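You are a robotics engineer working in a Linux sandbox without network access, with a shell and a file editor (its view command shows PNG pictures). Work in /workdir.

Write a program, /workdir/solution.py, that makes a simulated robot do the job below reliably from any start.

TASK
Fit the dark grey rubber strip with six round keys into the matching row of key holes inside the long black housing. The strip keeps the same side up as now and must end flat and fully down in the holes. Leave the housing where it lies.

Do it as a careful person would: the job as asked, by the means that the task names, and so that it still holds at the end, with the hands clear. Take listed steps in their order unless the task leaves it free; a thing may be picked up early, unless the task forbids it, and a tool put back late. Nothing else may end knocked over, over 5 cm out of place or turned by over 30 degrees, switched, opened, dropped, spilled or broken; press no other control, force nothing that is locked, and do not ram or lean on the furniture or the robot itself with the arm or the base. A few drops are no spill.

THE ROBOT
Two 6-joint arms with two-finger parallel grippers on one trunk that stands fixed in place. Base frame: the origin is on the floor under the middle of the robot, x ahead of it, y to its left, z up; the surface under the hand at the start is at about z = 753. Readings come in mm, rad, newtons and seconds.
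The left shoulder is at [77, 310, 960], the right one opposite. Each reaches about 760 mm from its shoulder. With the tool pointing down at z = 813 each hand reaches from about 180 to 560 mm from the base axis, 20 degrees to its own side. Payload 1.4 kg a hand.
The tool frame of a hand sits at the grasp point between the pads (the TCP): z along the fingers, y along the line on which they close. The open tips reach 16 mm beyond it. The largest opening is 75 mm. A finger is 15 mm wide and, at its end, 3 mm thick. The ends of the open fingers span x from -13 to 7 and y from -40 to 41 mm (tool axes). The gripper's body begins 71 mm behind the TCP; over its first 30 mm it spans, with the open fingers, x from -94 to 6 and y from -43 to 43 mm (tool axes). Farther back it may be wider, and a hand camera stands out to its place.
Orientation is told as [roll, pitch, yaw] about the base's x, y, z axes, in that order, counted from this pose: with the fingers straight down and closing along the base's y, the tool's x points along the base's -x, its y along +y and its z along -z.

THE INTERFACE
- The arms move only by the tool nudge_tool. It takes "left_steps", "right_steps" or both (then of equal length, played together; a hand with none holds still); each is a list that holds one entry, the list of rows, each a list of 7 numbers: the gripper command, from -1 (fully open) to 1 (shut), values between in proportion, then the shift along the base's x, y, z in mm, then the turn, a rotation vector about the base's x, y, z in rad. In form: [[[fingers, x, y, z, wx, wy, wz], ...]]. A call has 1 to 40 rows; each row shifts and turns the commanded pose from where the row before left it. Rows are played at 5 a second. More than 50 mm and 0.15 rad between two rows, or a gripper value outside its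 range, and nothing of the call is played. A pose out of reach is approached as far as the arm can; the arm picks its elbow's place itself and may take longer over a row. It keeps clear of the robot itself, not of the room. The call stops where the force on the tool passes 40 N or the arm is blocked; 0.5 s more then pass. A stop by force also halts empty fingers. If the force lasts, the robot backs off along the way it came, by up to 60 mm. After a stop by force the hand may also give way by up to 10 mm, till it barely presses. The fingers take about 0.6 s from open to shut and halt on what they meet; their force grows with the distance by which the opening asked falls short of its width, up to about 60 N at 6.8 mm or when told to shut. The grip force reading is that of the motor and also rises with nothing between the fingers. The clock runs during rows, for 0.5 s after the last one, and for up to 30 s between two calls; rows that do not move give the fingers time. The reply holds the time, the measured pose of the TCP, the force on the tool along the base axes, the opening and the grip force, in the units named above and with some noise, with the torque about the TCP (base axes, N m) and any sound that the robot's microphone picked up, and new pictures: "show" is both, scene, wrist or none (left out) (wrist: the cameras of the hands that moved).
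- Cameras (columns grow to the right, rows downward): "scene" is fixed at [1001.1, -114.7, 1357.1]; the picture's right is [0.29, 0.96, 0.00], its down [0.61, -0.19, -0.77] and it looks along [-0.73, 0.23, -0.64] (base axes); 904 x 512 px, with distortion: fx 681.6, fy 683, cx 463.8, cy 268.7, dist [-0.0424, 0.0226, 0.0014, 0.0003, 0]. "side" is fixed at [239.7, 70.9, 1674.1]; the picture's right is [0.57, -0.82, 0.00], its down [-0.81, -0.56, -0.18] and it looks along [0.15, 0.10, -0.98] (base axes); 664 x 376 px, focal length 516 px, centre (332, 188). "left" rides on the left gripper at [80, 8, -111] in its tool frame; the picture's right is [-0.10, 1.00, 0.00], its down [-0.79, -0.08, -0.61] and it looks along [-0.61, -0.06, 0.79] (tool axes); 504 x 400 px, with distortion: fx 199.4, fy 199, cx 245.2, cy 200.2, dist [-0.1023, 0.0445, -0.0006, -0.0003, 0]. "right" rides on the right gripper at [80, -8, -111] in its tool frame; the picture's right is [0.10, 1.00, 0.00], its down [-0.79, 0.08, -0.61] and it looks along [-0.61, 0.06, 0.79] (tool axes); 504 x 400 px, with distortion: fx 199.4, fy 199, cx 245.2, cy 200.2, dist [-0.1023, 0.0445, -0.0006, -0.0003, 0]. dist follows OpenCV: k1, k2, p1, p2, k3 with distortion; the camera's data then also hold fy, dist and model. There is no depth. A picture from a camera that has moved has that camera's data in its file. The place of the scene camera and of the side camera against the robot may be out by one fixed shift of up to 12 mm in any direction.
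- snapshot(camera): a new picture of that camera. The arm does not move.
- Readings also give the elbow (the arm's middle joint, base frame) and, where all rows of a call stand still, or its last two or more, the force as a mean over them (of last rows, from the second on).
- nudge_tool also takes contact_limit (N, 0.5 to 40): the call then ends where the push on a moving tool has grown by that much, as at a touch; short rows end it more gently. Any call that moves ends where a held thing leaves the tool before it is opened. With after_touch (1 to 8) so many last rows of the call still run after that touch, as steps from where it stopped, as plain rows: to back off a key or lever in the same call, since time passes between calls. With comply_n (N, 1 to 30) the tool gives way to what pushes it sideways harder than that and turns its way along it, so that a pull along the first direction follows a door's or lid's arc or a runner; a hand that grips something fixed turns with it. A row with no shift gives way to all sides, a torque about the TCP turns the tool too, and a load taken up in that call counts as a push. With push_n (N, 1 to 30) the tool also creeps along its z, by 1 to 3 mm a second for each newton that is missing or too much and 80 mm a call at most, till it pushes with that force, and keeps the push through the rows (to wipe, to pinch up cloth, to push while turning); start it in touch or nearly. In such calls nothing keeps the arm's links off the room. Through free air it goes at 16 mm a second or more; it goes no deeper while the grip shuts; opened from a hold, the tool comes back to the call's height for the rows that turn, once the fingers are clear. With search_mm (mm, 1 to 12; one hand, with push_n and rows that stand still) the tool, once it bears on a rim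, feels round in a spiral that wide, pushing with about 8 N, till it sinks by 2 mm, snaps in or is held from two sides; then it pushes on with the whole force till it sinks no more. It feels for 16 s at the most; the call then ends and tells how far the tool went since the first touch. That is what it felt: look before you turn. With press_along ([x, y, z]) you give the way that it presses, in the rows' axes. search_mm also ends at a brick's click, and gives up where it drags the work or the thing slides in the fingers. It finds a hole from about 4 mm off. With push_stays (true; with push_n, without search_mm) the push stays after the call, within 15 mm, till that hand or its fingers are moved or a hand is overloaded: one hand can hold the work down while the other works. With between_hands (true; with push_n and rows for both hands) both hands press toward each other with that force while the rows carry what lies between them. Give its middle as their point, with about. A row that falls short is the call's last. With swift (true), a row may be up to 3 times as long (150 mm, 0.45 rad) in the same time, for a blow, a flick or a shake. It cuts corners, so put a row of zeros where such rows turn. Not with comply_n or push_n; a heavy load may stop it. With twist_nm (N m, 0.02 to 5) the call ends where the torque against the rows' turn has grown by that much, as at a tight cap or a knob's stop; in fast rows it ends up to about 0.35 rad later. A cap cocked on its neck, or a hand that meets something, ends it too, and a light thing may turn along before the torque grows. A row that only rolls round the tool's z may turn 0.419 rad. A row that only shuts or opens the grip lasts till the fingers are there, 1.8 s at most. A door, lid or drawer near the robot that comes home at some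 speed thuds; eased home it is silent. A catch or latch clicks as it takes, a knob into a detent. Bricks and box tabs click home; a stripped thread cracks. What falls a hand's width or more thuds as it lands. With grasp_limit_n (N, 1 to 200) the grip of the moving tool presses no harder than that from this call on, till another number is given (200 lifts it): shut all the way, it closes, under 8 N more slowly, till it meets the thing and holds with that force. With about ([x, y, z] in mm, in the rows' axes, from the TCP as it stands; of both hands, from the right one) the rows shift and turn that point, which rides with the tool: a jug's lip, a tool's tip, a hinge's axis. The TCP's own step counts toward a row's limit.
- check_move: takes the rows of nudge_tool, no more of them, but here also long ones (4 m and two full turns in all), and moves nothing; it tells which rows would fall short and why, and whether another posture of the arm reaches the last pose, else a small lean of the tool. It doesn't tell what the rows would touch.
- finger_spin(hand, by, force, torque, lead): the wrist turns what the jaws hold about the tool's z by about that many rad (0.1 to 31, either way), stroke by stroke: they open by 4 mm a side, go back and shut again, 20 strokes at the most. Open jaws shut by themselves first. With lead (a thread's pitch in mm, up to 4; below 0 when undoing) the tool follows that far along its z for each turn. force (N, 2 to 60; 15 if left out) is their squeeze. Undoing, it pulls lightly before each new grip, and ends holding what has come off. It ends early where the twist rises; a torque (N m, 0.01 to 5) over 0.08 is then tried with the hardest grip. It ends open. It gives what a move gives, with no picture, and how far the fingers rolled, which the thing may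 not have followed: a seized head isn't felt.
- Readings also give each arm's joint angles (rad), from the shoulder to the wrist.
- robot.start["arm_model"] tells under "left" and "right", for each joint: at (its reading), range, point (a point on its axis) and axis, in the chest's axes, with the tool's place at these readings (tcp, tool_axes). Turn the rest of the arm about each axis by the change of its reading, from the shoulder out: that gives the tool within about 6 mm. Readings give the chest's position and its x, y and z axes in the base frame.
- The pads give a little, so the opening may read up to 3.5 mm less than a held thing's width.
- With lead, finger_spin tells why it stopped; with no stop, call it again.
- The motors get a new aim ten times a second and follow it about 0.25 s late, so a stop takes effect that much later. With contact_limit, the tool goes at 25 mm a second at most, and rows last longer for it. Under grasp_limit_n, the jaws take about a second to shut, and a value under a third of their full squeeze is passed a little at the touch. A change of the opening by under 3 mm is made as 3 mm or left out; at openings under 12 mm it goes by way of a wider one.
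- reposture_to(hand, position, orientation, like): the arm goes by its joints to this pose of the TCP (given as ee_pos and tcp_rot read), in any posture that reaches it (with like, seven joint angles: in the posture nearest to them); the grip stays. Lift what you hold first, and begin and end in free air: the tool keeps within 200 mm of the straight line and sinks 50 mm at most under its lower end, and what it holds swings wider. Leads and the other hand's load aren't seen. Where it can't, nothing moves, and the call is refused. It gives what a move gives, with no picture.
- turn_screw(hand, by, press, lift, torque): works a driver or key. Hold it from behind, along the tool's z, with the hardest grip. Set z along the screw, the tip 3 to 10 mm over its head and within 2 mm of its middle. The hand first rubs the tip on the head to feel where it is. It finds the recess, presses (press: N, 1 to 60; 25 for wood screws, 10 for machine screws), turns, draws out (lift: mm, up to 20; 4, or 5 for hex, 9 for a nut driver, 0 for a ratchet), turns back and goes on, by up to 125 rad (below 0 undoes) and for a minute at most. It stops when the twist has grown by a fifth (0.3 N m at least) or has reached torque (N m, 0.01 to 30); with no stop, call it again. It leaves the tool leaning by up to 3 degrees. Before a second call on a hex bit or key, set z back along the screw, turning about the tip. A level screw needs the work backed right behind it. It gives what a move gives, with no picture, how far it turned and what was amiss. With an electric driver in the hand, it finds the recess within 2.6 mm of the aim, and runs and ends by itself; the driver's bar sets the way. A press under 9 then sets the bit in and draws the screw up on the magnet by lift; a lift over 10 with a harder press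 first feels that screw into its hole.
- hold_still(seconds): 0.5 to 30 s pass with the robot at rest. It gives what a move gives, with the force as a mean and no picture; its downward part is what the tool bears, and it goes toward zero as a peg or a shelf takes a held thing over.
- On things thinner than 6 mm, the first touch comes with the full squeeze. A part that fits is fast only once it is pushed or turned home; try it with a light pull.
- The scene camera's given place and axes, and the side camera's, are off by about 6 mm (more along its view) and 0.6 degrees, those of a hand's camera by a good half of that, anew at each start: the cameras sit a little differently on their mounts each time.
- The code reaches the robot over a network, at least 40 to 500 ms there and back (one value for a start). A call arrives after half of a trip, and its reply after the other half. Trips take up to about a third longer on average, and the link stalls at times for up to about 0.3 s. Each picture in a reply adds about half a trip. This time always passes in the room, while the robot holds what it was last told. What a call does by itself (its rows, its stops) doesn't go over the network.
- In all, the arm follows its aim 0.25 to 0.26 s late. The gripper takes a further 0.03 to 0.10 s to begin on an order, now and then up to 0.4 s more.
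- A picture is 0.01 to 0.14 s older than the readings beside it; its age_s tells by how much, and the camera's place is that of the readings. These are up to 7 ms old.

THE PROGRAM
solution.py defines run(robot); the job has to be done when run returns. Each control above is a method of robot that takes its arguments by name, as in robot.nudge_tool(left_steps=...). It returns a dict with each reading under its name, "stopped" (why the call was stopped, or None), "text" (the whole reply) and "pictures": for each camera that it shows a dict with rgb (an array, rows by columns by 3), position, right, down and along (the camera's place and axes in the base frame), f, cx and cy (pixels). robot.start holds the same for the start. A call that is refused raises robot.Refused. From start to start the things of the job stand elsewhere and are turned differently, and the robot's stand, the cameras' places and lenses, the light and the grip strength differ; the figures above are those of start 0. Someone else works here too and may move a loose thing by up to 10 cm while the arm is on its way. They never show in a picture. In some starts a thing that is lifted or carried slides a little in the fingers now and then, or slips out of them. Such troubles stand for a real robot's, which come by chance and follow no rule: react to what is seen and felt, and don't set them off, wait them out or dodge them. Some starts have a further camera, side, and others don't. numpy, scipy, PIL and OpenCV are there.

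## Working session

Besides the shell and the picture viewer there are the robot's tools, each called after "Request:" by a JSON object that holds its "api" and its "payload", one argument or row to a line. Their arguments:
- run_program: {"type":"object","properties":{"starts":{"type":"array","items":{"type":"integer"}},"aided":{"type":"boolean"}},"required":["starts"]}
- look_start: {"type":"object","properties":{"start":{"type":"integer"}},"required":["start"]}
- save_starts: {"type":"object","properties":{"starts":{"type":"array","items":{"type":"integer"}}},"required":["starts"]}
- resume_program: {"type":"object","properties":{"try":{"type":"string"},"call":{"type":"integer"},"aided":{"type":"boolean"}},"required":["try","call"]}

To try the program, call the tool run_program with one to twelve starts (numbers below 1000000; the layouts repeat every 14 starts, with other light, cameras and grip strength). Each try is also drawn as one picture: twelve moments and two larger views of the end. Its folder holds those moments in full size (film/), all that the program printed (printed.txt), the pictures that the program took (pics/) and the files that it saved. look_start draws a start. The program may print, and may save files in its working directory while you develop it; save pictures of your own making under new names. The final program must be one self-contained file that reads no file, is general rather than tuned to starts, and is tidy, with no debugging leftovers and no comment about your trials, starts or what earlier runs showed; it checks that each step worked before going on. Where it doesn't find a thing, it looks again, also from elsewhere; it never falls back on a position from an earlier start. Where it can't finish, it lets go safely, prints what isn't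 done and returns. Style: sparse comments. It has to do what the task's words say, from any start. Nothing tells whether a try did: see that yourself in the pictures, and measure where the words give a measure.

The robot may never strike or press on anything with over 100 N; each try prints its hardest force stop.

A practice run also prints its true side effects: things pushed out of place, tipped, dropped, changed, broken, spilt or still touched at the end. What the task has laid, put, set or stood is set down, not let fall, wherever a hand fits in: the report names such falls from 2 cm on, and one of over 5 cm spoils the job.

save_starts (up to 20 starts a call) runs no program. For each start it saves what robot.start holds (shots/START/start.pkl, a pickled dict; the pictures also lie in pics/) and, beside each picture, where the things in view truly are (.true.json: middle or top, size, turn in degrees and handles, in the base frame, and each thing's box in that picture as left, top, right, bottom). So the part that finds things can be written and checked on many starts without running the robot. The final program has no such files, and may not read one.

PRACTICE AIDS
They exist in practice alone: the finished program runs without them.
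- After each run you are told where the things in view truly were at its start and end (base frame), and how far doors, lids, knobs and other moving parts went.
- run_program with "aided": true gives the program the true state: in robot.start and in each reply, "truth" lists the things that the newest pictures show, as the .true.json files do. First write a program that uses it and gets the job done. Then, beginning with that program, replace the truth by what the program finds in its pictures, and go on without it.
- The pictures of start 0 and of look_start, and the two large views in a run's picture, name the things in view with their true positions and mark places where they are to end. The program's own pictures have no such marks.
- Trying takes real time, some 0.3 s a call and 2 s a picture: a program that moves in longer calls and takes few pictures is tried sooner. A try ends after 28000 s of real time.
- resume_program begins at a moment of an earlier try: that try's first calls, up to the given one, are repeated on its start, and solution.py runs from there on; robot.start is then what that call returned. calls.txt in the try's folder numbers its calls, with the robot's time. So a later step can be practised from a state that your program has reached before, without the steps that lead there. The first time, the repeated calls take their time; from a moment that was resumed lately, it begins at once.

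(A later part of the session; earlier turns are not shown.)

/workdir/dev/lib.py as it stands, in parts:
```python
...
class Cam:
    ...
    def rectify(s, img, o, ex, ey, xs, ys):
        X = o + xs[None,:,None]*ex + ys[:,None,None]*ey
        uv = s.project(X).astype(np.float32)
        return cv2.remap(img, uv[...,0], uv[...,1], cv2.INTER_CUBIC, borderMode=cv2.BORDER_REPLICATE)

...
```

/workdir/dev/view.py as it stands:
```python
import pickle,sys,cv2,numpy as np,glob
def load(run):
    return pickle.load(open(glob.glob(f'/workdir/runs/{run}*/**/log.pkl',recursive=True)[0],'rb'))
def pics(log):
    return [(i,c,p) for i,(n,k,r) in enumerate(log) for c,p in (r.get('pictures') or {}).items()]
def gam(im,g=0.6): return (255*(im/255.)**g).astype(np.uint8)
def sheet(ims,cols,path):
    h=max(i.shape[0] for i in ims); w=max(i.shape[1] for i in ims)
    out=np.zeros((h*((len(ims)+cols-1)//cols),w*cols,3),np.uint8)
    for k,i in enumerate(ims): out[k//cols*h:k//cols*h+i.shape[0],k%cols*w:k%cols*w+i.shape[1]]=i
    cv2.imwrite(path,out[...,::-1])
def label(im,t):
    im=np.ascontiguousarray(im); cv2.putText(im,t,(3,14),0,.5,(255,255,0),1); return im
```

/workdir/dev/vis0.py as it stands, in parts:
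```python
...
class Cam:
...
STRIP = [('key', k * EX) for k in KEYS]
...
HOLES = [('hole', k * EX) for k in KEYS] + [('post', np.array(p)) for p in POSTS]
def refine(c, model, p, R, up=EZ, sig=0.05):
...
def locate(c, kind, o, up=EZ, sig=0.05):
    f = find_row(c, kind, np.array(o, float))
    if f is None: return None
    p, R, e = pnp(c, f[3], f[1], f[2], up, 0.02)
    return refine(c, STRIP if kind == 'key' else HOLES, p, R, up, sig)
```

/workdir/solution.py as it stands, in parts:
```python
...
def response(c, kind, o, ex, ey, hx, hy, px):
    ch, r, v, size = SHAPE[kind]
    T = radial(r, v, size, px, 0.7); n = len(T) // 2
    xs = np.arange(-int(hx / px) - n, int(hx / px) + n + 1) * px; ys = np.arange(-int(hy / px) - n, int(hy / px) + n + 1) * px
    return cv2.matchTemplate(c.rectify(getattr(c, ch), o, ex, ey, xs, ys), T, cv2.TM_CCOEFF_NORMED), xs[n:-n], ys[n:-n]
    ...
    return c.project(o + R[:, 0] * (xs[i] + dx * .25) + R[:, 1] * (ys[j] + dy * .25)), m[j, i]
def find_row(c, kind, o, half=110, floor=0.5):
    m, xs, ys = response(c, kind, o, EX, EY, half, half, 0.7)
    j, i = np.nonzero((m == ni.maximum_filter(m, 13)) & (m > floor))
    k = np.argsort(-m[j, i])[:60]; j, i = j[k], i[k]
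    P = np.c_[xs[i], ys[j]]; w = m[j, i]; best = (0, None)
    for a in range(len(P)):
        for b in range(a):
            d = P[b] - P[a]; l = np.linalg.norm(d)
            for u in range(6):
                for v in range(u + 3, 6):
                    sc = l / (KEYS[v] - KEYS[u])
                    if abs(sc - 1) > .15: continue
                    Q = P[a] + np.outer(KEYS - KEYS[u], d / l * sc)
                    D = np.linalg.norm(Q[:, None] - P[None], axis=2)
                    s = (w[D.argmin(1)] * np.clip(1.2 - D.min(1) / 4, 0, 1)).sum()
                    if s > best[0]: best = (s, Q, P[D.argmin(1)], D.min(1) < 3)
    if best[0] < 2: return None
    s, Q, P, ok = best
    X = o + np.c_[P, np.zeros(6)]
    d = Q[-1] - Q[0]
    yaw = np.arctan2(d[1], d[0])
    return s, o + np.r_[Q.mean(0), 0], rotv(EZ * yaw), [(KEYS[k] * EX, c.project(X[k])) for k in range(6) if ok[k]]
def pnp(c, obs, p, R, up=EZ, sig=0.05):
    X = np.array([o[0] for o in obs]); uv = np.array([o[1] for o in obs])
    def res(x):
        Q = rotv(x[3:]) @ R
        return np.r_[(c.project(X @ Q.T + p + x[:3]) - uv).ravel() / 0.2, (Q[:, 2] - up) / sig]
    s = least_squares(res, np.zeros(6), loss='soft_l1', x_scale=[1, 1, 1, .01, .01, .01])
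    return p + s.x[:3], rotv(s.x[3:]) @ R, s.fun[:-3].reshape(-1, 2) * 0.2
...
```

```bash
cd /workdir/dev; cat > arm.py <<'EOF'
import copy

import cv2
import numpy as np
from scipy import ndimage
from scipy.optimize import least_squares
from scipy.spatial.transform import Rotation

EX, EY, EZ = np.eye(3)
DOWN = np.diag([-1.0, 1.0, -1.0])
norm = np.linalg.norm


class Trouble(Exception):
    pass


def rot(v):
    return cv2.Rodrigues(np.asarray(v, float))[0]


def log(R):
    return Rotation.from_matrix(R).as_rotvec()


def hand_axes(yaw, tilt=0.0, roll=0.0):
    return rot(EZ * yaw) @ rot(EX * roll) @ rot(-EY * tilt) @ DOWN


def heading(R, near=0.0):
    return near + (np.arctan2(R[1, 0], R[0, 0]) - near + np.pi / 2) % np.pi - np.pi / 2


class Arm:
    """One arm. Each joint trails its command by a friction band, which is learnt and allowed for."""
    JOINTS = [0, 1, 3, 4, 5, 6]

    def __init__(self, robot, side):
        self.robot, self.side = robot, side
        start, j = robot.start, self.JOINTS
        model = start['arm_model'][side]
        chest, origin = np.array(start['chest axes']).T, np.array(start['chest position'])
        self.at, self.limits = np.array(model['at'])[j], np.array(model['range'])[j]
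        self.points = np.array(model['point'])[j] @ chest.T + origin
        self.axes = np.array(model['axis'])[j] @ chest.T
        self.axes /= norm(self.axes, axis=1)[:, None]
        self.p0 = chest @ model['tcp'] + origin
        self.R0 = Rotation.from_matrix(chest @ np.array(model['tool_axes']).T).as_matrix()
        self.band = np.array([3.8, 13.0, 9.0, 5.5, 2.5, 6.5]) / 1000
        self.bias, self.way = np.zeros(6), np.zeros(6)
        self.read(start)
        self.grip = 1 - self.opening / 37.5
        self.aim = self.p, self.R

    def fk(self, q):
        R, t, A, P = np.eye(3), np.zeros(3), [], []
        for axis, point, turn in zip(self.axes, self.points, q - self.at):
            A.append(R @ axis)
            P.append(R @ point + t)
            Q = rot(axis * turn)
            t, R = t + R @ (point - Q @ point), R @ Q
        p, A = R @ self.p0 + t, np.array(A)
        return p, R @ self.R0, np.vstack([np.cross(A, p - np.array(P)).T, A.T])

    def ik(self, p, R, q=None):
        q = self.q if q is None else q
        weight = np.array([1, 1, 1, 200, 200, 200.0])
        for _ in range(40):
            pq, Rq, J = self.fk(q)
            e = np.r_[p - pq, log(R @ Rq.T)] * weight
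            if norm(e) < 0.01:
                break
            J = J * weight[:, None]
            dq = J.T @ np.linalg.solve(J @ J.T + 10 * np.eye(6), e)
            q = np.clip(q + dq * min(1, 0.4 / np.abs(dq).max()), *self.limits.T)
        return q, norm(e) < 0.5

    def read(self, reply):
        s = self.side
        self.p = np.array(reply[s + '_ee_pos'], float)
        self.R = Rotation.from_euler('xyz', reply[s + '_tcp_rot']).as_matrix() @ DOWN
        self.opening = reply[s + '_opening']
        self.q = self.ik(self.p, self.R, np.array(reply[s + '_joint angles'])[self.JOINTS])[0]

    def send(self, p, R, step=30.0, rest=0, **options):
        """Takes the command in a straight line to this pose."""
        shift, turn = p - self.aim[0], log(R @ self.aim[1].T)
        n = int(max(1, np.ceil(norm(shift) / step), np.ceil(norm(turn) / min(0.13, step / 150))))
        grip = float(np.clip(self.grip, -1, 1))
        rows = [[grip, *map(float, shift / n), *map(float, turn / n)]] * n + [[grip] + [0.0] * 6] * rest
        for i in range(0, len(rows), 40):
            reply = self.robot.nudge_tool(**{self.side + '_steps': [rows[i:i + 40]]}, **options)
            self.read(reply)
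            if reply['stopped']:
                self.aim = self.p, self.R
                return False
        self.aim = p, R
        return True

    def move(self, p, R, step=30.0, free=True, **options):
        """Moves the tool itself to this pose, as the readings go."""
        goal, ok = self.ik(p, R)
        if not ok:
            raise Trouble('a pose is out of reach')
        last = min(1.0, 15 / max(norm(p - self.p), 200 * norm(log(R @ self.R.T)), 1e-6))
        near = self.ik(p + (self.p - p) * last, rot(log(self.R @ R.T) * last) @ R, goal)[0]
        way = np.where(np.abs(goal - near) > [0.0005, 0.001, 0.001, 0.002, 0.0015, 0.003], np.sign(goal - near), 0)
        before = self.q
        lag = self.ik(*self.aim)[0] - self.q
        lead = np.where(way != 0, self.bias + way * self.band, np.clip(lag, self.bias - self.band, self.bias + self.band))
        done = self.send(*self.fk(np.clip(goal + lead, *self.limits.T))[:2], step, **options)
        if done and free:
            miss = np.clip(goal - self.q, -0.01, 0.01) * (way != 0)
            turned = way * self.way < 0
            self.band = np.clip(self.band + np.where(turned, 0.3 * way * miss, 0), 0.001, 0.03)
            self.bias = self.bias + np.where(turned, 0.3, 0.5) * miss
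            self.way = np.where(way != 0, way, self.way)
        return done

    def settle(self, p, R, tolerance=0.6, tries=4, **options):
        for _ in range(tries):
            self.move(p, R, **options)
            if norm(p - self.p) < tolerance and norm(log(R @ self.R.T)) < tolerance / 80:
                break

    def fingers(self, opening, rest=3, **options):
        self.grip = 1 - opening / 37.5
        return self.send(*self.aim, rest=rest, **options)
EOF
cat > devtools.py <<'EOF'

import pickle
np.set_printoptions(precision=2, suppress=True, linewidth=220)
LOG = []; TXT = []
def say(*a): TXT.append(f'[{len(LOG)-1}] ' + ' '.join(str(np.round(x, 2)) if isinstance(x, (float, np.floating)) else str(x) for x in a))
def eul(R): return np.degrees(Rotation.from_matrix(R).as_euler('xyz'))
def true(name):
    for n, k, r in LOG[::-1]:
        for t in r.get('truth') or []:
            if t['name'] == name: return t
class Spy:
    def __init__(s, robot):
        s.r = robot; s.start = robot.start; s.Refused = robot.Refused; LOG.clear(); TXT.clear(); LOG.append(('start', {}, dict(robot.start)))
    def __getattr__(s, name):
        def f(**kw):
            r = getattr(s.r, name)(**kw); LOG.append((name, kw, dict(r)))
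            if r.get('stopped'): say('STOPPED', r['stopped'][:150])
            for line in r['text'].split('\n'):
                if any(w in line for w in ('short', 'sound', 'heard', 'thud', 'click', 'reach')): say('TEXT', line[:200])
            return r
        return f
_run = run
def run(robot):
    try: _run(Spy(robot))
    finally:
        pickle.dump(LOG, open('log.pkl', 'wb')); open('log.txt', 'w').write('\n'.join(TXT) + '\n')
EOF
sed -e 's/rotv(/rot(/g; s/ni\.max/ndimage.max/; /^from scipy/d; /^import copy/d; /^EX, EY/d' vis0.py > vis1.py
cat > e5.py <<'EOF'

def snap(robot, cam): return Cam(robot.snapshot(camera=cam)['pictures'][cam])
def touch(A, p, R, depth=25, step=2, lag=3.5):
    for k in range(1, int(depth / step) + 1):
        goal = p - EZ * step * k
        if k <= 2: A.move(goal, R, free=k < 2)
        else: A.send(A.aim[0] - EZ * step, A.aim[1])
        say('  down', A.p - goal, A.p[2])
        if A.p[2] - goal[2] > lag: return True
def go(A, p, R, n=3, **kw):
    for i in range(n):
        A.move(p, R, **kw); say('  miss', A.p - p, np.degrees(log(A.R @ R.T)))
        if norm(A.p - p) < .6: break
def pick(robot, A, s, sy, tilt, lift, roll=0):
    A.grip = 0.15
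    go(A, s + [0, 0, 100], hand_axes(sy, tilt), 1)
    f = locate(snap(robot, A.side), 'key', s + 5 * EZ); say('strip', f[0], eul(f[1]))
    Q = hand_axes(heading(f[1]), tilt, roll); tip = np.array([7 if tilt > .1 else 0, 0, 16])
    go(A, f[0] + 20 * EZ - Q @ tip, Q)
    f = locate(snap(robot, A.side), 'key', s + 5 * EZ); say('strip', f[0], eul(f[1]))
    p = f[0] + 5 * EZ - Q @ tip
    go(A, p, Q, 1); touch(A, p, Q, 40)
    z = A.p[2]
    f = locate(snap(robot, A.side), 'key', s + 5 * EZ); say('at touch', f[0], eul(f[1]), A.R.T @ (f[0] - A.p))
    go(A, np.r_[p[:2], z + lift], Q, 4)
    f = locate(snap(robot, A.side), 'key', s + 5 * EZ); say('lifted', f[0], eul(f[1]), A.R.T @ (f[0] - A.p))
    g = (A.R.T @ (f[0] - A.p), A.R.T @ f[1])
    A.fingers(0, rest=8, grasp_limit_n=10); say('opening', A.opening, A.p[2] - z)
    go(A, A.p + 45 * EZ, Q, 1, step=10)
    return g
def run(robot):
    S = true('silicone key strip'); s = np.array(S['centre']); sy = np.radians((S['yaw'] + 90) % 180 - 90)
    H = true('key holes'); h = np.array(H['top']); hy = np.radians((H['yaw'] + 90) % 180 - 90)
    A, B = Arm(robot, 'left'), Arm(robot, 'right')
    B.move(np.array([300, -300, 960.]), hand_axes(0))
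    tilt = 0.17
    g = pick(robot, A, s, sy, tilt, 4.5)
    Q = hand_axes(hy, tilt)
    go(A, np.r_[h[:2] + [0, 25], 830], Q, 1, step=20)
    for k, (dy, dz) in enumerate([(25, 35), (-22, 35), (-22, 35), (0, 35), (0, 22), (0, 18)]):
        c = snap(robot, A.side)
        s = refine(c, STRIP, A.p + A.R @ g[0], A.R @ g[1], up=(A.R @ g[1])[:, 2], sig=0.03)
        g = (A.R.T @ (s[0] - A.p), A.R.T @ s[1]); say('held', g[0], eul(DOWN @ g[1]), len(s[2]), s[3].std())
        f = locate(c, 'hole', h + 10 * EZ) if k == 0 else refine(c, HOLES, *F[:2])
        if f:
            say('holes', f[0], eul(f[1]), len(f[2]), f[3].std())
            if len(f[2]) > 7: F = f
        if k == 0 and abs(eul(F[1])[2] - H['yaw']) > 90:
            F = refine(c, HOLES, F[0], F[1] @ rot(EZ * np.pi))
        say('rel', F[1].T @ (s[0] - F[0]), eul(F[1].T @ s[1]), true('silicone key strip'))
        x = s[1][:, 0] * np.sign(s[1][:, 0] @ F[1][:, 0])
        Q = rot(np.cross(x, F[1][:, 0])) @ A.R
        p = F[0] + F[1] @ [0, dy, dz] - Q @ g[0]
        go(A, p, Q)
    c = snap(robot, A.side); snap(robot, 'scene')
    touch(A, p, Q, 30, 1.5, 6)
    c = snap(robot, A.side); snap(robot, 'scene'); say(true('silicone key strip'))
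EOF
cat arm.py vis1.py e5.py devtools.py > ../solution.py
```

```text
(no output)
```

Request:
{"api": "run_program", "payload": {
  "starts": [11],
  "aided": true
}}

```text
start 11: the program crashed; ended at 33 s after 28 calls; force stops 0; side effects: keys is still touched; picture: runs/009_start11/film.png
truly, at the start (base frame, mm): silicone key strip middle [343.0, 102.0, 757.0], turned 25.0 degrees; key holes top [420.0, 12.0, 755.0], turned 0.0 degrees; inspection stamp middle [350.0, 235.0, 792.0], turned 0.0 degrees; lot card middle [316.0, -200.0, 761.0], turned -90.0 degrees; ink pad middle [485.0, 242.0, 761.0], turned -90.0 degrees; panel housing middle [420.0, -9.0, 768.0], turned 0.0 degrees; key strip tray middle [440.0, -200.0, 771.0], turned -92.0 degrees; tester mains plug middle [645.0, 288.0, 819.0], turned 0.0 degrees; circuit board middle [364.0, -357.0, 793.0], turned -135.0 degrees; circuit board middle [379.0, -349.0, 766.0], turned -105.0 degrees; circuit board middle [411.0, -346.0, 765.0], turned -149.0 degrees; circuit board middle [366.0, -376.0, 783.0], turned -93.0 degrees; circuit board middle [423.0, -354.0, 784.0], turned -115.0 degrees; circuit board middle [446.0, -351.0, 772.0], turned 94.0 degrees; circuit board middle [393.0, -399.0, 774.0], turned -126.0 degrees; green tested bin middle [650.0, 70.0, 783.0], turned -91.0 degrees
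truly, at the end (base frame, mm): silicone key strip middle [425.0, 48.0, 812.0], turned 3.0 degrees; key holes top [420.0, 12.0, 755.0], turned 0.0 degrees; panel housing middle [420.0, -9.0, 768.0], turned 0.0 degrees; circuit board middle [364.0, -357.0, 793.0], turned -135.0 degrees; circuit board middle [366.0, -376.0, 783.0], turned -93.0 degrees; inspection stamp middle [350.0, 235.0, 792.0], turned 0.0 degrees; ink pad middle [485.0, 242.0, 761.0], turned -90.0 degrees; circuit board middle [379.0, -349.0, 766.0], turned -105.0 degrees; circuit board middle [423.0, -354.0, 784.0], turned -115.0 degrees; circuit board middle [411.0, -346.0, 765.0], turned -149.0 degrees; lot card middle [316.0, -200.0, 761.0], turned -90.0 degrees; circuit board middle [393.0, -399.0, 774.0], turned -126.0 degrees; green tested bin middle [650.0, 70.0, 783.0], turned -91.0 degrees; circuit board middle [446.0, -351.0, 772.0], turned 94.0 degrees; circuit board middle [651.0, 70.0, 762.0], turned -3.0 degrees; circuit board middle [402.0, -423.0, 776.0], turned -39.0 degrees
Traceback (most recent call last):
  File "solution.py", line 295, in run
    try: _run(Spy(robot))
         ~~~~^^^^^^^^^^^^
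  File "solution.py", line 257, in run
    g = (A.R.T @ (s[0] - A.p), A.R.T @ s[1]); say('held', g[0], eul(DOWN @ g[1]), len(s[2]), s[3].std())
                  ~^^^
TypeError: 'NoneType' object is not subscriptable
```

```bash
cd /workdir; d=$(ls -d runs/* | tail -1); echo $d; cut -c1-190 $d/log.txt
```

```text
runs/009_start11
[2]   miss [-2.1 -0.5 -1.8] [-0.12  0.52 -0.  ]
[3] strip [335.17  85.5  766.41] [-0.   -0.25 22.92]
[4]   miss [-1.23  0.16 -0.27] [ 0.17 -0.11  0.3 ]
[5]   miss [ 0.57  0.36 -1.17] [-0.04  0.11 -0.24]
[6]   miss [ 0.07 -0.84  1.13] [-0.07  0.16  0.05]
[7] strip [334.69  88.38 766.71] [ 0.    0.38 22.85]
[8]   miss [ 0.25 -0.41 -0.27] [-0.07 -0.28 -0.04]
[9]   down [0.95 0.09 0.13] 786.8
[10]   down [-1.35  0.39 -0.07] 784.6
[11]   down [-2.05  0.89 -0.17] 782.5
[12]   down [-2.15  0.89 -0.37] 780.3
[13]   down [-2.25  0.59 -0.17] 778.5
[14]   down [-1.25 -0.41  0.73] 777.4
[15]   down [-0.75 -0.81  0.73] 775.4
[16]   down [-0.85 -0.71  0.43] 773.1
[17]   down [-0.85 -0.71  2.33] 773.0
[18]   down [-0.95 -0.71  4.13] 772.8
[19] at touch [333.71  90.23 765.98] [ 0.01  0.83 22.82] [4.31 2.32 6.21]
[20]   miss [-0.25  0.89  0.6 ] [-0.13  0.01  0.15]
[21]   miss [ 0.55 -1.31  0.8 ] [ 0.02 -0.05 -0.12]
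[22]   miss [ 1.55 -0.51  1.5 ] [ 0.01 -0.31  0.15]
[23]   miss [ 0.75 -0.21 -0.7 ] [-0.13 -0.12  0.25]
[24] lifted [334.01  90.7  767.46] [ 0.02  1.06 22.87] [6.   2.93 8.23]
[25] opening 15.4 3.7
[26]   miss [-0.4  0.   0.8] [ 0.17  0.32 -0.07]
[27]   miss [0.3 1.1 0.9] [-0.28 -0.46  0.06]
```

```bash
cd /workdir/dev; python3 - <<'EOF'
s=open('vis1.py').read()
s=s.replace("def find_row(c, kind, o, half=110, floor=0.5):\n    m, xs, ys = response(c, kind, o, EX, EY, half, half, 0.7)","def find_row(c, kind, o, half=110, floor=0.5, B=np.eye(3), hy=110):\n    m, xs, ys = response(c, kind, o, B[:, 0], B[:, 1], half, hy, 0.7)")
s=s.replace("X = o + np.c_[P, np.zeros(6)]","X = o + P @ B[:, :2].T")
s=s.replace("o + np.r_[Q.mean(0), 0], rot(EZ * yaw)","o + B[:, :2] @ Q.mean(0), B @ rot(EZ * yaw)")
s+='''
def inhand(c, A, g):
    B = A.R @ g[1]
    f = find_row(c, 'key', A.p + A.R @ g[0], 75, 0.45, B, 14)
    if f is None: return None
    p, R, e = pnp(c, f[3], f[1], f[2], B[:, 2], 0.02)
    if R[:, 0] @ B[:, 0] < 0: R = R @ rot(EZ * np.pi)
    return refine(c, STRIP, p, R, B[:, 2], 0.05)
'''
open('vis1.py','w').write(s)
s=open('e5.py').read()
s=s.replace("s = refine(c, STRIP, A.p + A.R @ g[0], A.R @ g[1], up=(A.R @ g[1])[:, 2], sig=0.03)","s = inhand(c, A, g)")
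open('e5.py','w').write(s)
EOF
cat arm.py vis1.py e5.py devtools.py > ../solution.py
```

```text
(no output)
```

Request:
{"api": "run_program", "payload": {
  "starts": [11],
  "aided": true
}}

```text
start 11: the program ran to its end; ended at 65 s after 65 calls; force stops 0; side effects: keys is still touched; picture: runs/010_start11/film.png
truly, at the start (base frame, mm): silicone key strip middle [343.0, 102.0, 757.0], turned 25.0 degrees; key holes top [420.0, 12.0, 755.0], turned 0.0 degrees; inspection stamp middle [350.0, 235.0, 792.0], turned 0.0 degrees; lot card middle [316.0, -200.0, 761.0], turned -90.0 degrees; ink pad middle [485.0, 242.0, 761.0], turned -90.0 degrees; panel housing middle [420.0, -9.0, 768.0], turned 0.0 degrees; key strip tray middle [440.0, -200.0, 771.0], turned -92.0 degrees; tester mains plug middle [645.0, 288.0, 819.0], turned 0.0 degrees; circuit board middle [364.0, -357.0, 793.0], turned -135.0 degrees; circuit board middle [379.0, -349.0, 766.0], turned -105.0 degrees; circuit board middle [411.0, -346.0, 765.0], turned -149.0 degrees; circuit board middle [366.0, -376.0, 783.0], turned -93.0 degrees; circuit board middle [423.0, -354.0, 784.0], turned -115.0 degrees; circuit board middle [446.0, -351.0, 772.0], turned 94.0 degrees; circuit board middle [393.0, -399.0, 774.0], turned -126.0 degrees; green tested bin middle [650.0, 70.0, 783.0], turned -91.0 degrees
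truly, at the end (base frame, mm): silicone key strip middle [423.0, 10.0, 766.0], turned 0.0 degrees; key holes top [420.0, 12.0, 755.0], turned 0.0 degrees; panel housing middle [420.0, -9.0, 768.0], turned 0.0 degrees; circuit board middle [364.0, -357.0, 793.0], turned -135.0 degrees; circuit board middle [366.0, -376.0, 783.0], turned -93.0 degrees; key strip tray middle [440.0, -200.0, 771.0], turned -92.0 degrees; circuit board middle [379.0, -349.0, 766.0], turned -105.0 degrees; circuit board middle [423.0, -354.0, 784.0], turned -115.0 degrees; circuit board middle [411.0, -346.0, 765.0], turned -149.0 degrees; lot card middle [316.0, -200.0, 761.0], turned -90.0 degrees; circuit board middle [393.0, -399.0, 774.0], turned -126.0 degrees; green tested bin middle [650.0, 70.0, 783.0], turned -91.0 degrees; inspection stamp middle [350.0, 235.0, 792.0], turned 0.0 degrees; red reject bin middle [650.0, -55.0, 783.0], turned -89.0 degrees; ink pad middle [485.0, 242.0, 761.0], turned -90.0 degrees; circuit board middle [446.0, -351.0, 772.0], turned 94.0 degrees
```

```bash
cd /workdir; d=$(ls -d runs/* | tail -1); echo $d; cut -c1-230 $d/log.txt | tail -n +26 | sed "s/'name': 'silicone key strip', //; s/'size.*'yaw'/yaw/"
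```

```text
runs/010_start11
[27]   miss [2.4 1.2 1.5] [ 0.   -0.23  0.52]
[28] held [ 6.5  -1.11  8.73] [ 0.15 10.81 -0.51] 6 0.14
[28] holes [410.48  -1.62 767.93] [ -0.16   1.29 177.29] 10 0.25
[28] rel [ 6.35 36.64 55.02] [2.61 1.86 2.83] {'centre': [427.0, 47.0, 811.0], yaw: 3.0, 'tilt': 2, 'foot_top_z': [805.0, 818.0]}
[29]   miss [-0.77  1.16 -0.11] [-0.15  0.32  0.3 ]
[30]   miss [ 0.43  0.46 -0.51] [-0.1  -0.02  0.2 ]
[31]   miss [ 1.33 -0.14  0.49] [-0.11 -0.25 -0.26]
[32] held [ 5.8  -0.79  9.65] [ 0.15 10.8  -0.5 ] 6 0.14
[32] holes [410.84  -0.43 767.23] [-2.93 -0.92 -2.77] 8 0.28
[32] rel [ 1.72 23.76 35.86] [ 3.07 -0.48 -0.23] {'centre': [422.0, 35.0, 791.0], yaw: 0.0, 'tilt': 2, 'foot_top_z': [786.0, 797.0]}
[33]   miss [-1.13  0.1   0.38] [-0.06 -0.2  -0.44]
[34]   miss [0.37 0.6  0.18] [ 0.05 -0.09 -0.19]
[35]   miss [-0.03  0.1  -0.02] [ 0.05 -0.09 -0.19]
[36] held [ 6.36 -0.88  9.21] [ 0.15 10.81 -0.49] 6 0.13
[36] holes [412.36  -0.79 764.79] [-1.79 -0.75 -2.61] 8 0.22
[36] rel [ -2.33 -21.06  38.19] [ 1.98 -0.23 -0.35] {'centre': [418.0, -10.0, 792.0], yaw: 0.0, 'tilt': 2, 'foot_top_z': [787.0, 798.0]}
[37]   miss [-1.56  0.62 -0.86] [ 0.07  0.16 -0.05]
[38]   miss [ 0.34 -0.58 -0.26] [-0.11 -0.01 -0.02]
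[39]   miss [-0.16 -0.08  1.04] [0.06 0.16 0.13]
[40] held [ 6.4  -0.52  9.57] [ 0.16 10.78 -0.47] 6 0.14
[40] holes [413.18   0.28 765.46] [-2.19 -0.61 -2.41] 8 0.24
[40] rel [ -1.08 -23.07  34.85] [ 2.44 -0.   -0.05] {'centre': [420.0, -12.0, 789.0], yaw: 0.0, 'tilt': 2, 'foot_top_z': [785.0, 794.0]}
[41]   miss [-2.76  0.7  -3.08] [ 0.52  0.38 -0.35]
[42]   miss [ 0.44 -1.3   0.22] [ 0.1  -0.24 -0.03]
[43]   miss [ 0.34 -1.    0.02] [-0.17 -0.17 -0.09]
[44] held [ 5.79 -0.45  9.5 ] [ 0.17 10.83 -0.4 ] 6 0.15
[44] rel [ 1.   -0.94 35.15] [ 2.27 -0.13 -0.02] {'centre': [422.0, 9.0, 789.0], yaw: 0.0, 'tilt': 2, 'foot_top_z': [784.0, 794.0]}
[45]   miss [ 1.42 -0.88  1.59] [-0.22  0.05  0.05]
[46]   miss [ 1.72 -0.98  1.69] [-0.23 -0.24  0.05]
[47]   miss [ 1.22 -0.08  0.49] [-0.12 -0.07  0.08]
[48] held [ 6.37 -0.62  9.71] [ 0.16 10.75 -0.47] 6 0.13
[48] rel [ 0.71 -0.23 22.15] [ 2.16 -0.16  0.  ] {'centre': [422.0, 10.0, 776.0], yaw: 0.0, 'tilt': 2, 'foot_top_z': [772.0, 781.0]}
[49]   miss [-1.87  0.2  -0.32] [ 0.12  0.18 -0.09]
[50]   miss [-0.87  0.9  -1.92] [0.01 0.25 0.01]
[51]   miss [ 1.33 -1.2   1.68] [-0.29 -0.26  0.06]
[54]   down [-0.97  0.9  -2.72] 790.0
[55]   down [-0.97 -0.   -1.42] 789.8
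[56]   down [-0.47  0.7  -0.72] 789.0
[57]   down [-0.97  0.3  -0.62] 787.6
[58]   down [ 0.23 -0.1   0.88] 787.6
[59]   down [ 1.13 -0.1   1.98] 787.2
[60]   down [ 1.03 -0.2   3.38] 787.1
[61]   down [ 1.03 -0.5   4.88] 787.1
[62]   down [ 0.93 -0.5   5.98] 786.7
[63]   down [ 1.13 -0.3   7.48] 786.7
[65] {'centre': [423.0, 10.0, 766.0], yaw: 0.0, 'tilt': 2, 'foot_top_z': [761.0, 771.0]}
```

```bash
cd /workdir/dev; python3 -c "
from view import *
L=load('010'); P={(i,c):p['rgb'] for i,c,p in pics(L)}
def z(im,x0,y0,x1,y1,f): return cv2.resize(gam(im[y0:y1,x0:x1],.55),None,fx=f,fy=f,interpolation=cv2.INTER_CUBIC)
sheet([z(P[i,'left'],140,20,320,270,2.6) for i in (32,40,52,64)]+[z(P[65,'scene'],380,290,536,506,3)],5,'/tmp/a.png')
print(L[63][2]['text'][:330])
"
```

```text
time_s: 63.9
left_ee_pos: [418.5, 1.2, 786.7]
left_tcp_rot: [-0.001, -0.197, -0.034]
left_force: [-3.4, 2.0, 4.0]
left_torque: [0.04, -0.01, 0.0]
left_opening: 15.4
left_gripper_force: 6.8
left_joint angles: [0.681, 0.906, 0.0, 1.276, 0.799, 1.688, 0.639]
left_elbow: [237.2, 157.2, 1123.0]
right_ee_pos: [301.7, -301.7, 958.4]
ri
```

View /tmp/a.png

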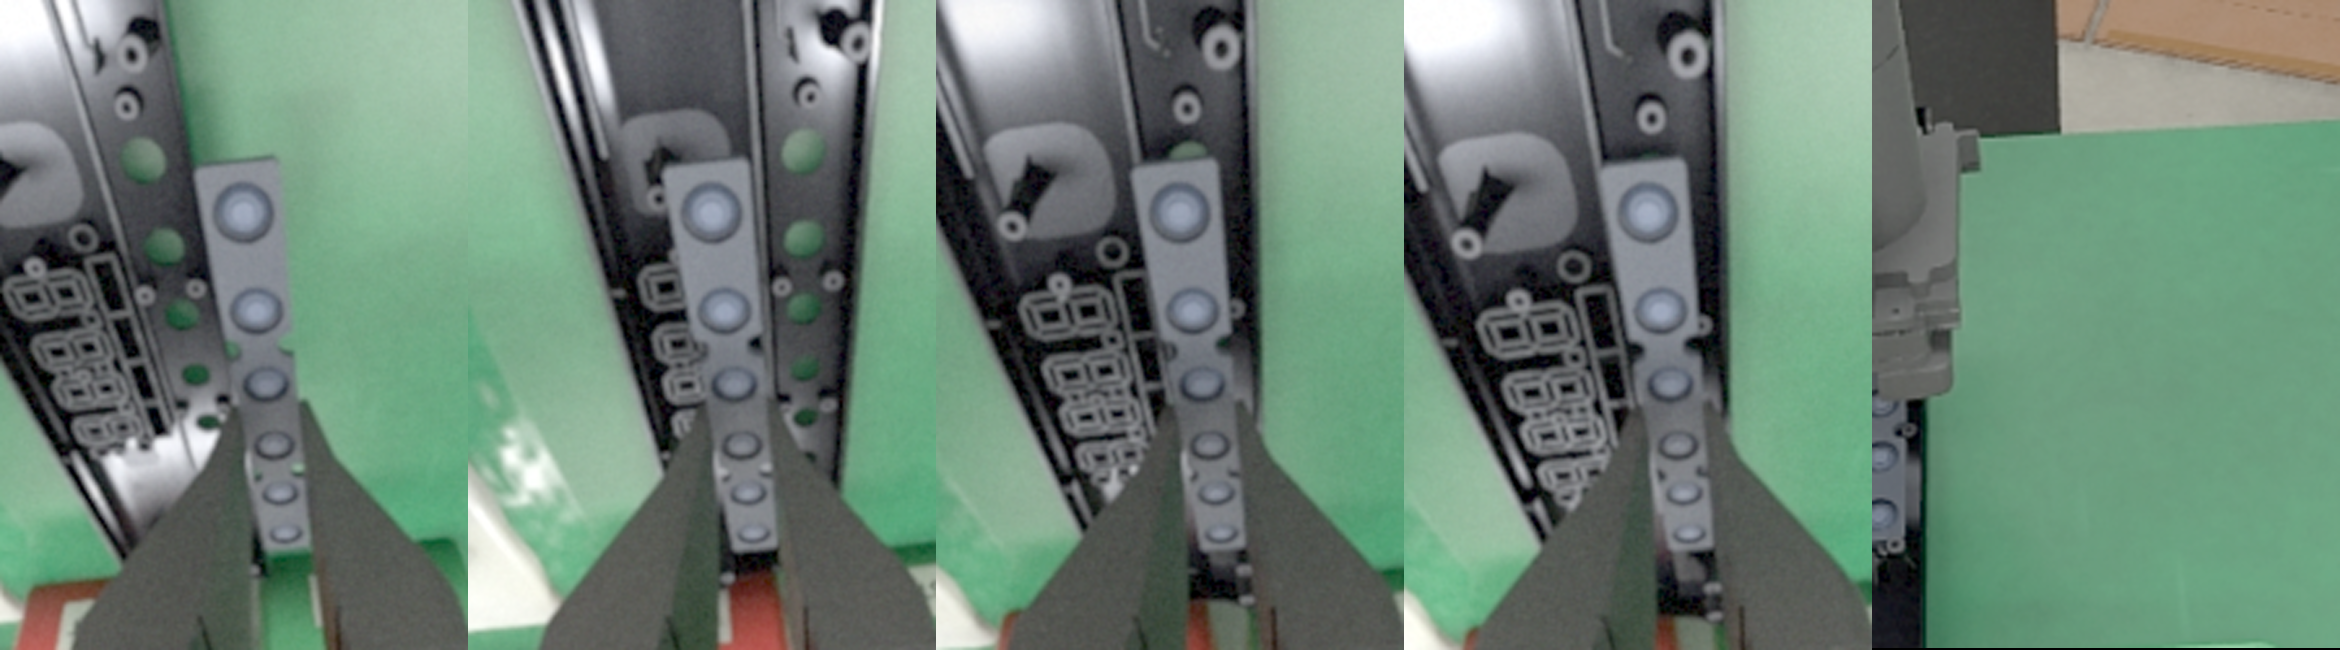

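```bash
cd /workdir/dev; cat > e6.py <<'EOF'

def run(robot):
    H = true('key holes'); h = np.array(H['top']); hy = np.radians((H['yaw'] + 90) % 180 - 90)
    rng = np.random.default_rng(int(h[0]))
    A, B = Arm(robot, 'left'), Arm(robot, 'right')
    for A, B, park in ((B, A, [260, 400, 980.]), (A, B, [260, -400, 980.])):
        B.move(np.array(park), hand_axes(0))
        n = 0
        while n < 14:
            yaw = hy + rng.uniform(-.7, .7) * (n % 2); tilt = rng.uniform(-.1, .3)
            p = h + [rng.uniform(-50, 80), rng.uniform(-45, 45), rng.uniform(60, 85)]
            q, ok = A.ik(p, hand_axes(yaw, tilt))
            if not ok or q[2] < .5 or q[3] > 1.45: continue
            A.move(p, hand_axes(yaw, tilt), rest=2, show='wrist'); n += 1
        A.move(A.p + [-50, 0, 120], hand_axes(0, .2))
    for w in (60, 40, 30, 20, 10, 0):
        A.move(np.array([h[0], h[1] + 130, 880]), hand_axes(0, .1))
        A.fingers(w, rest=5, show='wrist')
EOF
cat arm.py vis1.py e6.py devtools.py > ../solution.py
```

```text
(no output)
```

Request:
{"api": "run_program", "payload": {
  "starts": [11,13],
  "aided": true
}}

```text
start 11: the program ran to its end; ended at 95 s after 44 calls; force stops 0; side effects: none; picture: runs/011_start11/film.png
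truly, at the start (base frame, mm): silicone key strip middle [343.0, 102.0, 757.0], turned 25.0 degrees; key holes top [420.0, 12.0, 755.0], turned 0.0 degrees; inspection stamp middle [350.0, 235.0, 792.0], turned 0.0 degrees; lot card middle [316.0, -200.0, 761.0], turned -90.0 degrees; ink pad middle [485.0, 242.0, 761.0], turned -90.0 degrees; panel housing middle [420.0, -9.0, 768.0], turned 0.0 degrees; key strip tray middle [440.0, -200.0, 771.0], turned -92.0 degrees; tester mains plug middle [645.0, 288.0, 819.0], turned 0.0 degrees; circuit board middle [364.0, -357.0, 793.0], turned -135.0 degrees; circuit board middle [379.0, -349.0, 766.0], turned -105.0 degrees; circuit board middle [411.0, -346.0, 765.0], turned -149.0 degrees; circuit board middle [366.0, -376.0, 783.0], turned -93.0 degrees; circuit board middle [423.0, -354.0, 784.0], turned -115.0 degrees; circuit board middle [446.0, -351.0, 772.0], turned 94.0 degrees; circuit board middle [393.0, -399.0, 774.0], turned -126.0 degrees; green tested bin middle [650.0, 70.0, 783.0], turned -91.0 degrees
truly, at the end (base frame, mm): silicone key strip middle [382.0, 70.0, 757.0], turned 34.0 degrees; key holes top [420.0, 12.0, 755.0], turned 0.0 degrees; inspection stamp middle [350.0, 235.0, 792.0], turned 0.0 degrees; ink pad middle [485.0, 242.0, 761.0], turned -90.0 degrees; panel housing middle [420.0, -9.0, 768.0], turned 0.0 degrees; circuit board middle [364.0, -357.0, 793.0], turned -135.0 degrees; circuit board middle [366.0, -376.0, 783.0], turned -93.0 degrees; circuit board middle [393.0, -399.0, 774.0], turned -126.0 degrees; circuit board middle [379.0, -349.0, 766.0], turned -105.0 degrees; circuit board middle [402.0, -423.0, 776.0], turned -39.0 degrees; circuit board middle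 [423.0, -354.0, 784.0], turned -115.0 degrees; circuit board middle [428.0, -419.0, 774.0], turned -139.0 degrees; circuit board middle [411.0, -346.0, 765.0], turned -149.0 degrees; green tested bin middle [650.0, 70.0, 783.0], turned -91.0 degrees; tester mains plug middle [645.0, 288.0, 819.0], turned 0.0 degrees; circuit board middle [651.0, 70.0, 762.0], turned -3.0 degrees
truly, parts that move: tester lid turns from 0 (shut) to 100 (open) degrees: -0 at the start, -0 to -0 on the way, -0 at the end; spring test pins slides from 0 (shut) to 2 (open) mm: -0 at the start, -0 to -0 on the way, -0 at the end

start 13: the program ran to its end; ended at 84 s after 44 calls; force stops 0; side effects: none; picture: runs/011_start13/film.png
truly, at the start (base frame, mm): silicone key strip middle [329.0, 129.0, 757.0], turned 134.0 degrees; key holes top [405.0, -16.0, 755.0], turned -177.0 degrees; inspection stamp middle [350.0, 235.0, 792.0], turned 0.0 degrees; panel housing middle [404.0, 5.0, 768.0], turned -177.0 degrees; lot card middle [316.0, -200.0, 761.0], turned -90.0 degrees; key strip tray middle [440.0, -200.0, 771.0], turned -92.0 degrees; ink pad middle [485.0, 242.0, 761.0], turned -90.0 degrees; circuit board middle [364.0, -357.0, 793.0], turned -135.0 degrees; circuit board middle [379.0, -349.0, 766.0], turned -105.0 degrees; circuit board middle [411.0, -346.0, 765.0], turned -149.0 degrees; circuit board middle [366.0, -376.0, 783.0], turned -93.0 degrees; circuit board middle [423.0, -354.0, 784.0], turned -115.0 degrees; circuit board middle [446.0, -351.0, 772.0], turned 94.0 degrees; tester mains plug middle [645.0, 288.0, 819.0], turned 0.0 degrees; circuit board middle [393.0, -399.0, 774.0], turned -126.0 degrees; red reject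 bin middle [650.0, -55.0, 783.0], turned -89.0 degrees
truly, at the end (base frame, mm): silicone key strip middle [329.0, 129.0, 757.0], turned 134.0 degrees; key holes top [405.0, -16.0, 755.0], turned -177.0 degrees; inspection stamp middle [350.0, 235.0, 792.0], turned 0.0 degrees; panel housing middle [404.0, 5.0, 768.0], turned -177.0 degrees; ink pad middle [485.0, 242.0, 761.0], turned -90.0 degrees; circuit board middle [364.0, -357.0, 793.0], turned -135.0 degrees; circuit board middle [366.0, -376.0, 783.0], turned -93.0 degrees; circuit board middle [393.0, -399.0, 774.0], turned -126.0 degrees; circuit board middle [379.0, -349.0, 766.0], turned -105.0 degrees; circuit board middle [402.0, -423.0, 776.0], turned -39.0 degrees; circuit board middle [423.0, -354.0, 784.0], turned -115.0 degrees; circuit board middle [428.0, -419.0, 774.0], turned -139.0 degrees; circuit board middle [411.0, -346.0, 765.0], turned -149.0 degrees; green tested bin middle [650.0, 70.0, 783.0], turned -91.0 degrees; circuit board middle [451.0, -425.0, 776.0], turned -115.0 degrees; circuit board middle [446.0, -351.0, 772.0], turned 94.0 degrees
truly, parts that move: tester lid turns from 0 (shut) to 100 (open) degrees: -0 at the start, -0 to -0 on the way, -0 at the end; spring test pins slides from 0 (shut) to 2 (open) mm: -0 at the start, -0 to -0 on the way, -0 at the end
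```

```bash
cd /workdir/dev; ls ../runs; cat arm.py vis1.py > lib.py; cat > m3.py <<'EOF'
from lib import *; from view import *
import pickle
np.set_printoptions(precision=2,suppress=True,linewidth=200)
V=[]
for run,h,yaw in (('011',[420,12,760],0),('012',[405,-16,760],-177),('002',[392,-78,760],4)):
    for i,cn,p in pics(load(run)):
        if cn not in('left','right') or i==0: continue
        c=Cam(p); f=locate(c,'hole',h)
        if not f or len(f[2])<9: continue
        if f[1][:,0]@rot(EZ*np.radians(yaw))[:,0]<0: f=refine(c,HOLES,f[0],f[1]@rot(EZ*np.pi))
        if f[3].std()<.35: V.append((run,cn,i,c,f[0],f[1]))
print(len(V)); pickle.dump(V,open('V.pkl','wb'))
ims=[]
for z in (6.3,21):
    st=[]
    for run,cn,i,c,p,R in V:
        xs=np.arange(-140,140,.16); ys=np.arange(-60,20,.16)
        st.append(c.rectify(c.grey,p+R@[0,0,z],R[:,0],R[:,1],xs,ys))
    im=np.median(st,0); im=np.clip((im-3)*32,0,255).astype(np.uint8); im=np.dstack([im]*3).copy()
    for x in range(-130,140,10): cv2.line(im,(int((x+140)/.16),490 if x%50 else 475),(int((x+140)/.16),500),(255,0,0))
    ims.append(im)
sheet(ims,1,'/tmp/a.png')
EOF
python3 m3.py
```

```text
002_start2
005_start2
006_start2
007_start2
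008_start2
009_start11
010_start11
011_start11
011_start13Traceback (most recent call last):
  File "/workdir/dev/m3.py", line 6, in <module>
    for i,cn,p in pics(load(run)):
                       ~~~~^^^^^
  File "/workdir/dev/view.py", line 3, in load
    return pickle.load(open(glob.glob(f'/workdir/runs/{run}*/**/log.pkl',recursive=True)[0],'rb'))
                            ~~~~~~~~~~~~~~~~~~~~~~~~~~~~~~~~~~~~~~~~~~~~~~~~~~~~~~~~~~~~^^^
IndexError: list index out of range
```

View /tmp/a.png

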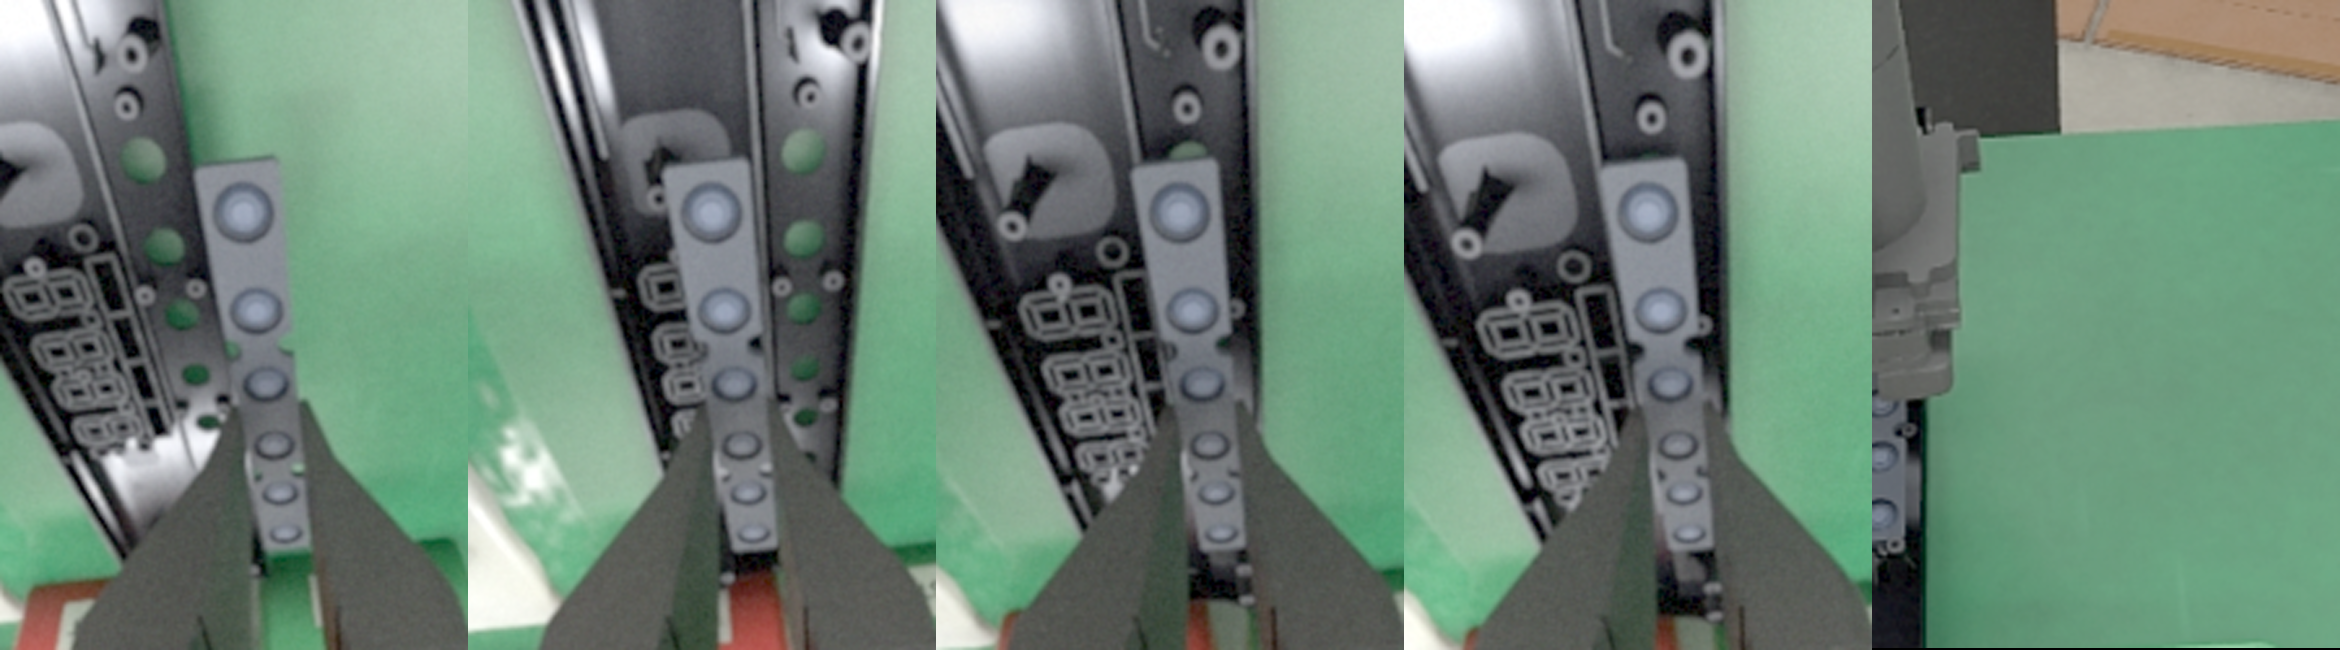

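```bash
cd /workdir/dev; sed -i "s/('011',\[420/('011_start11',[420/; s/('012',/('011_start13',/" m3.py; python3 m3.py
```

```text
62
```

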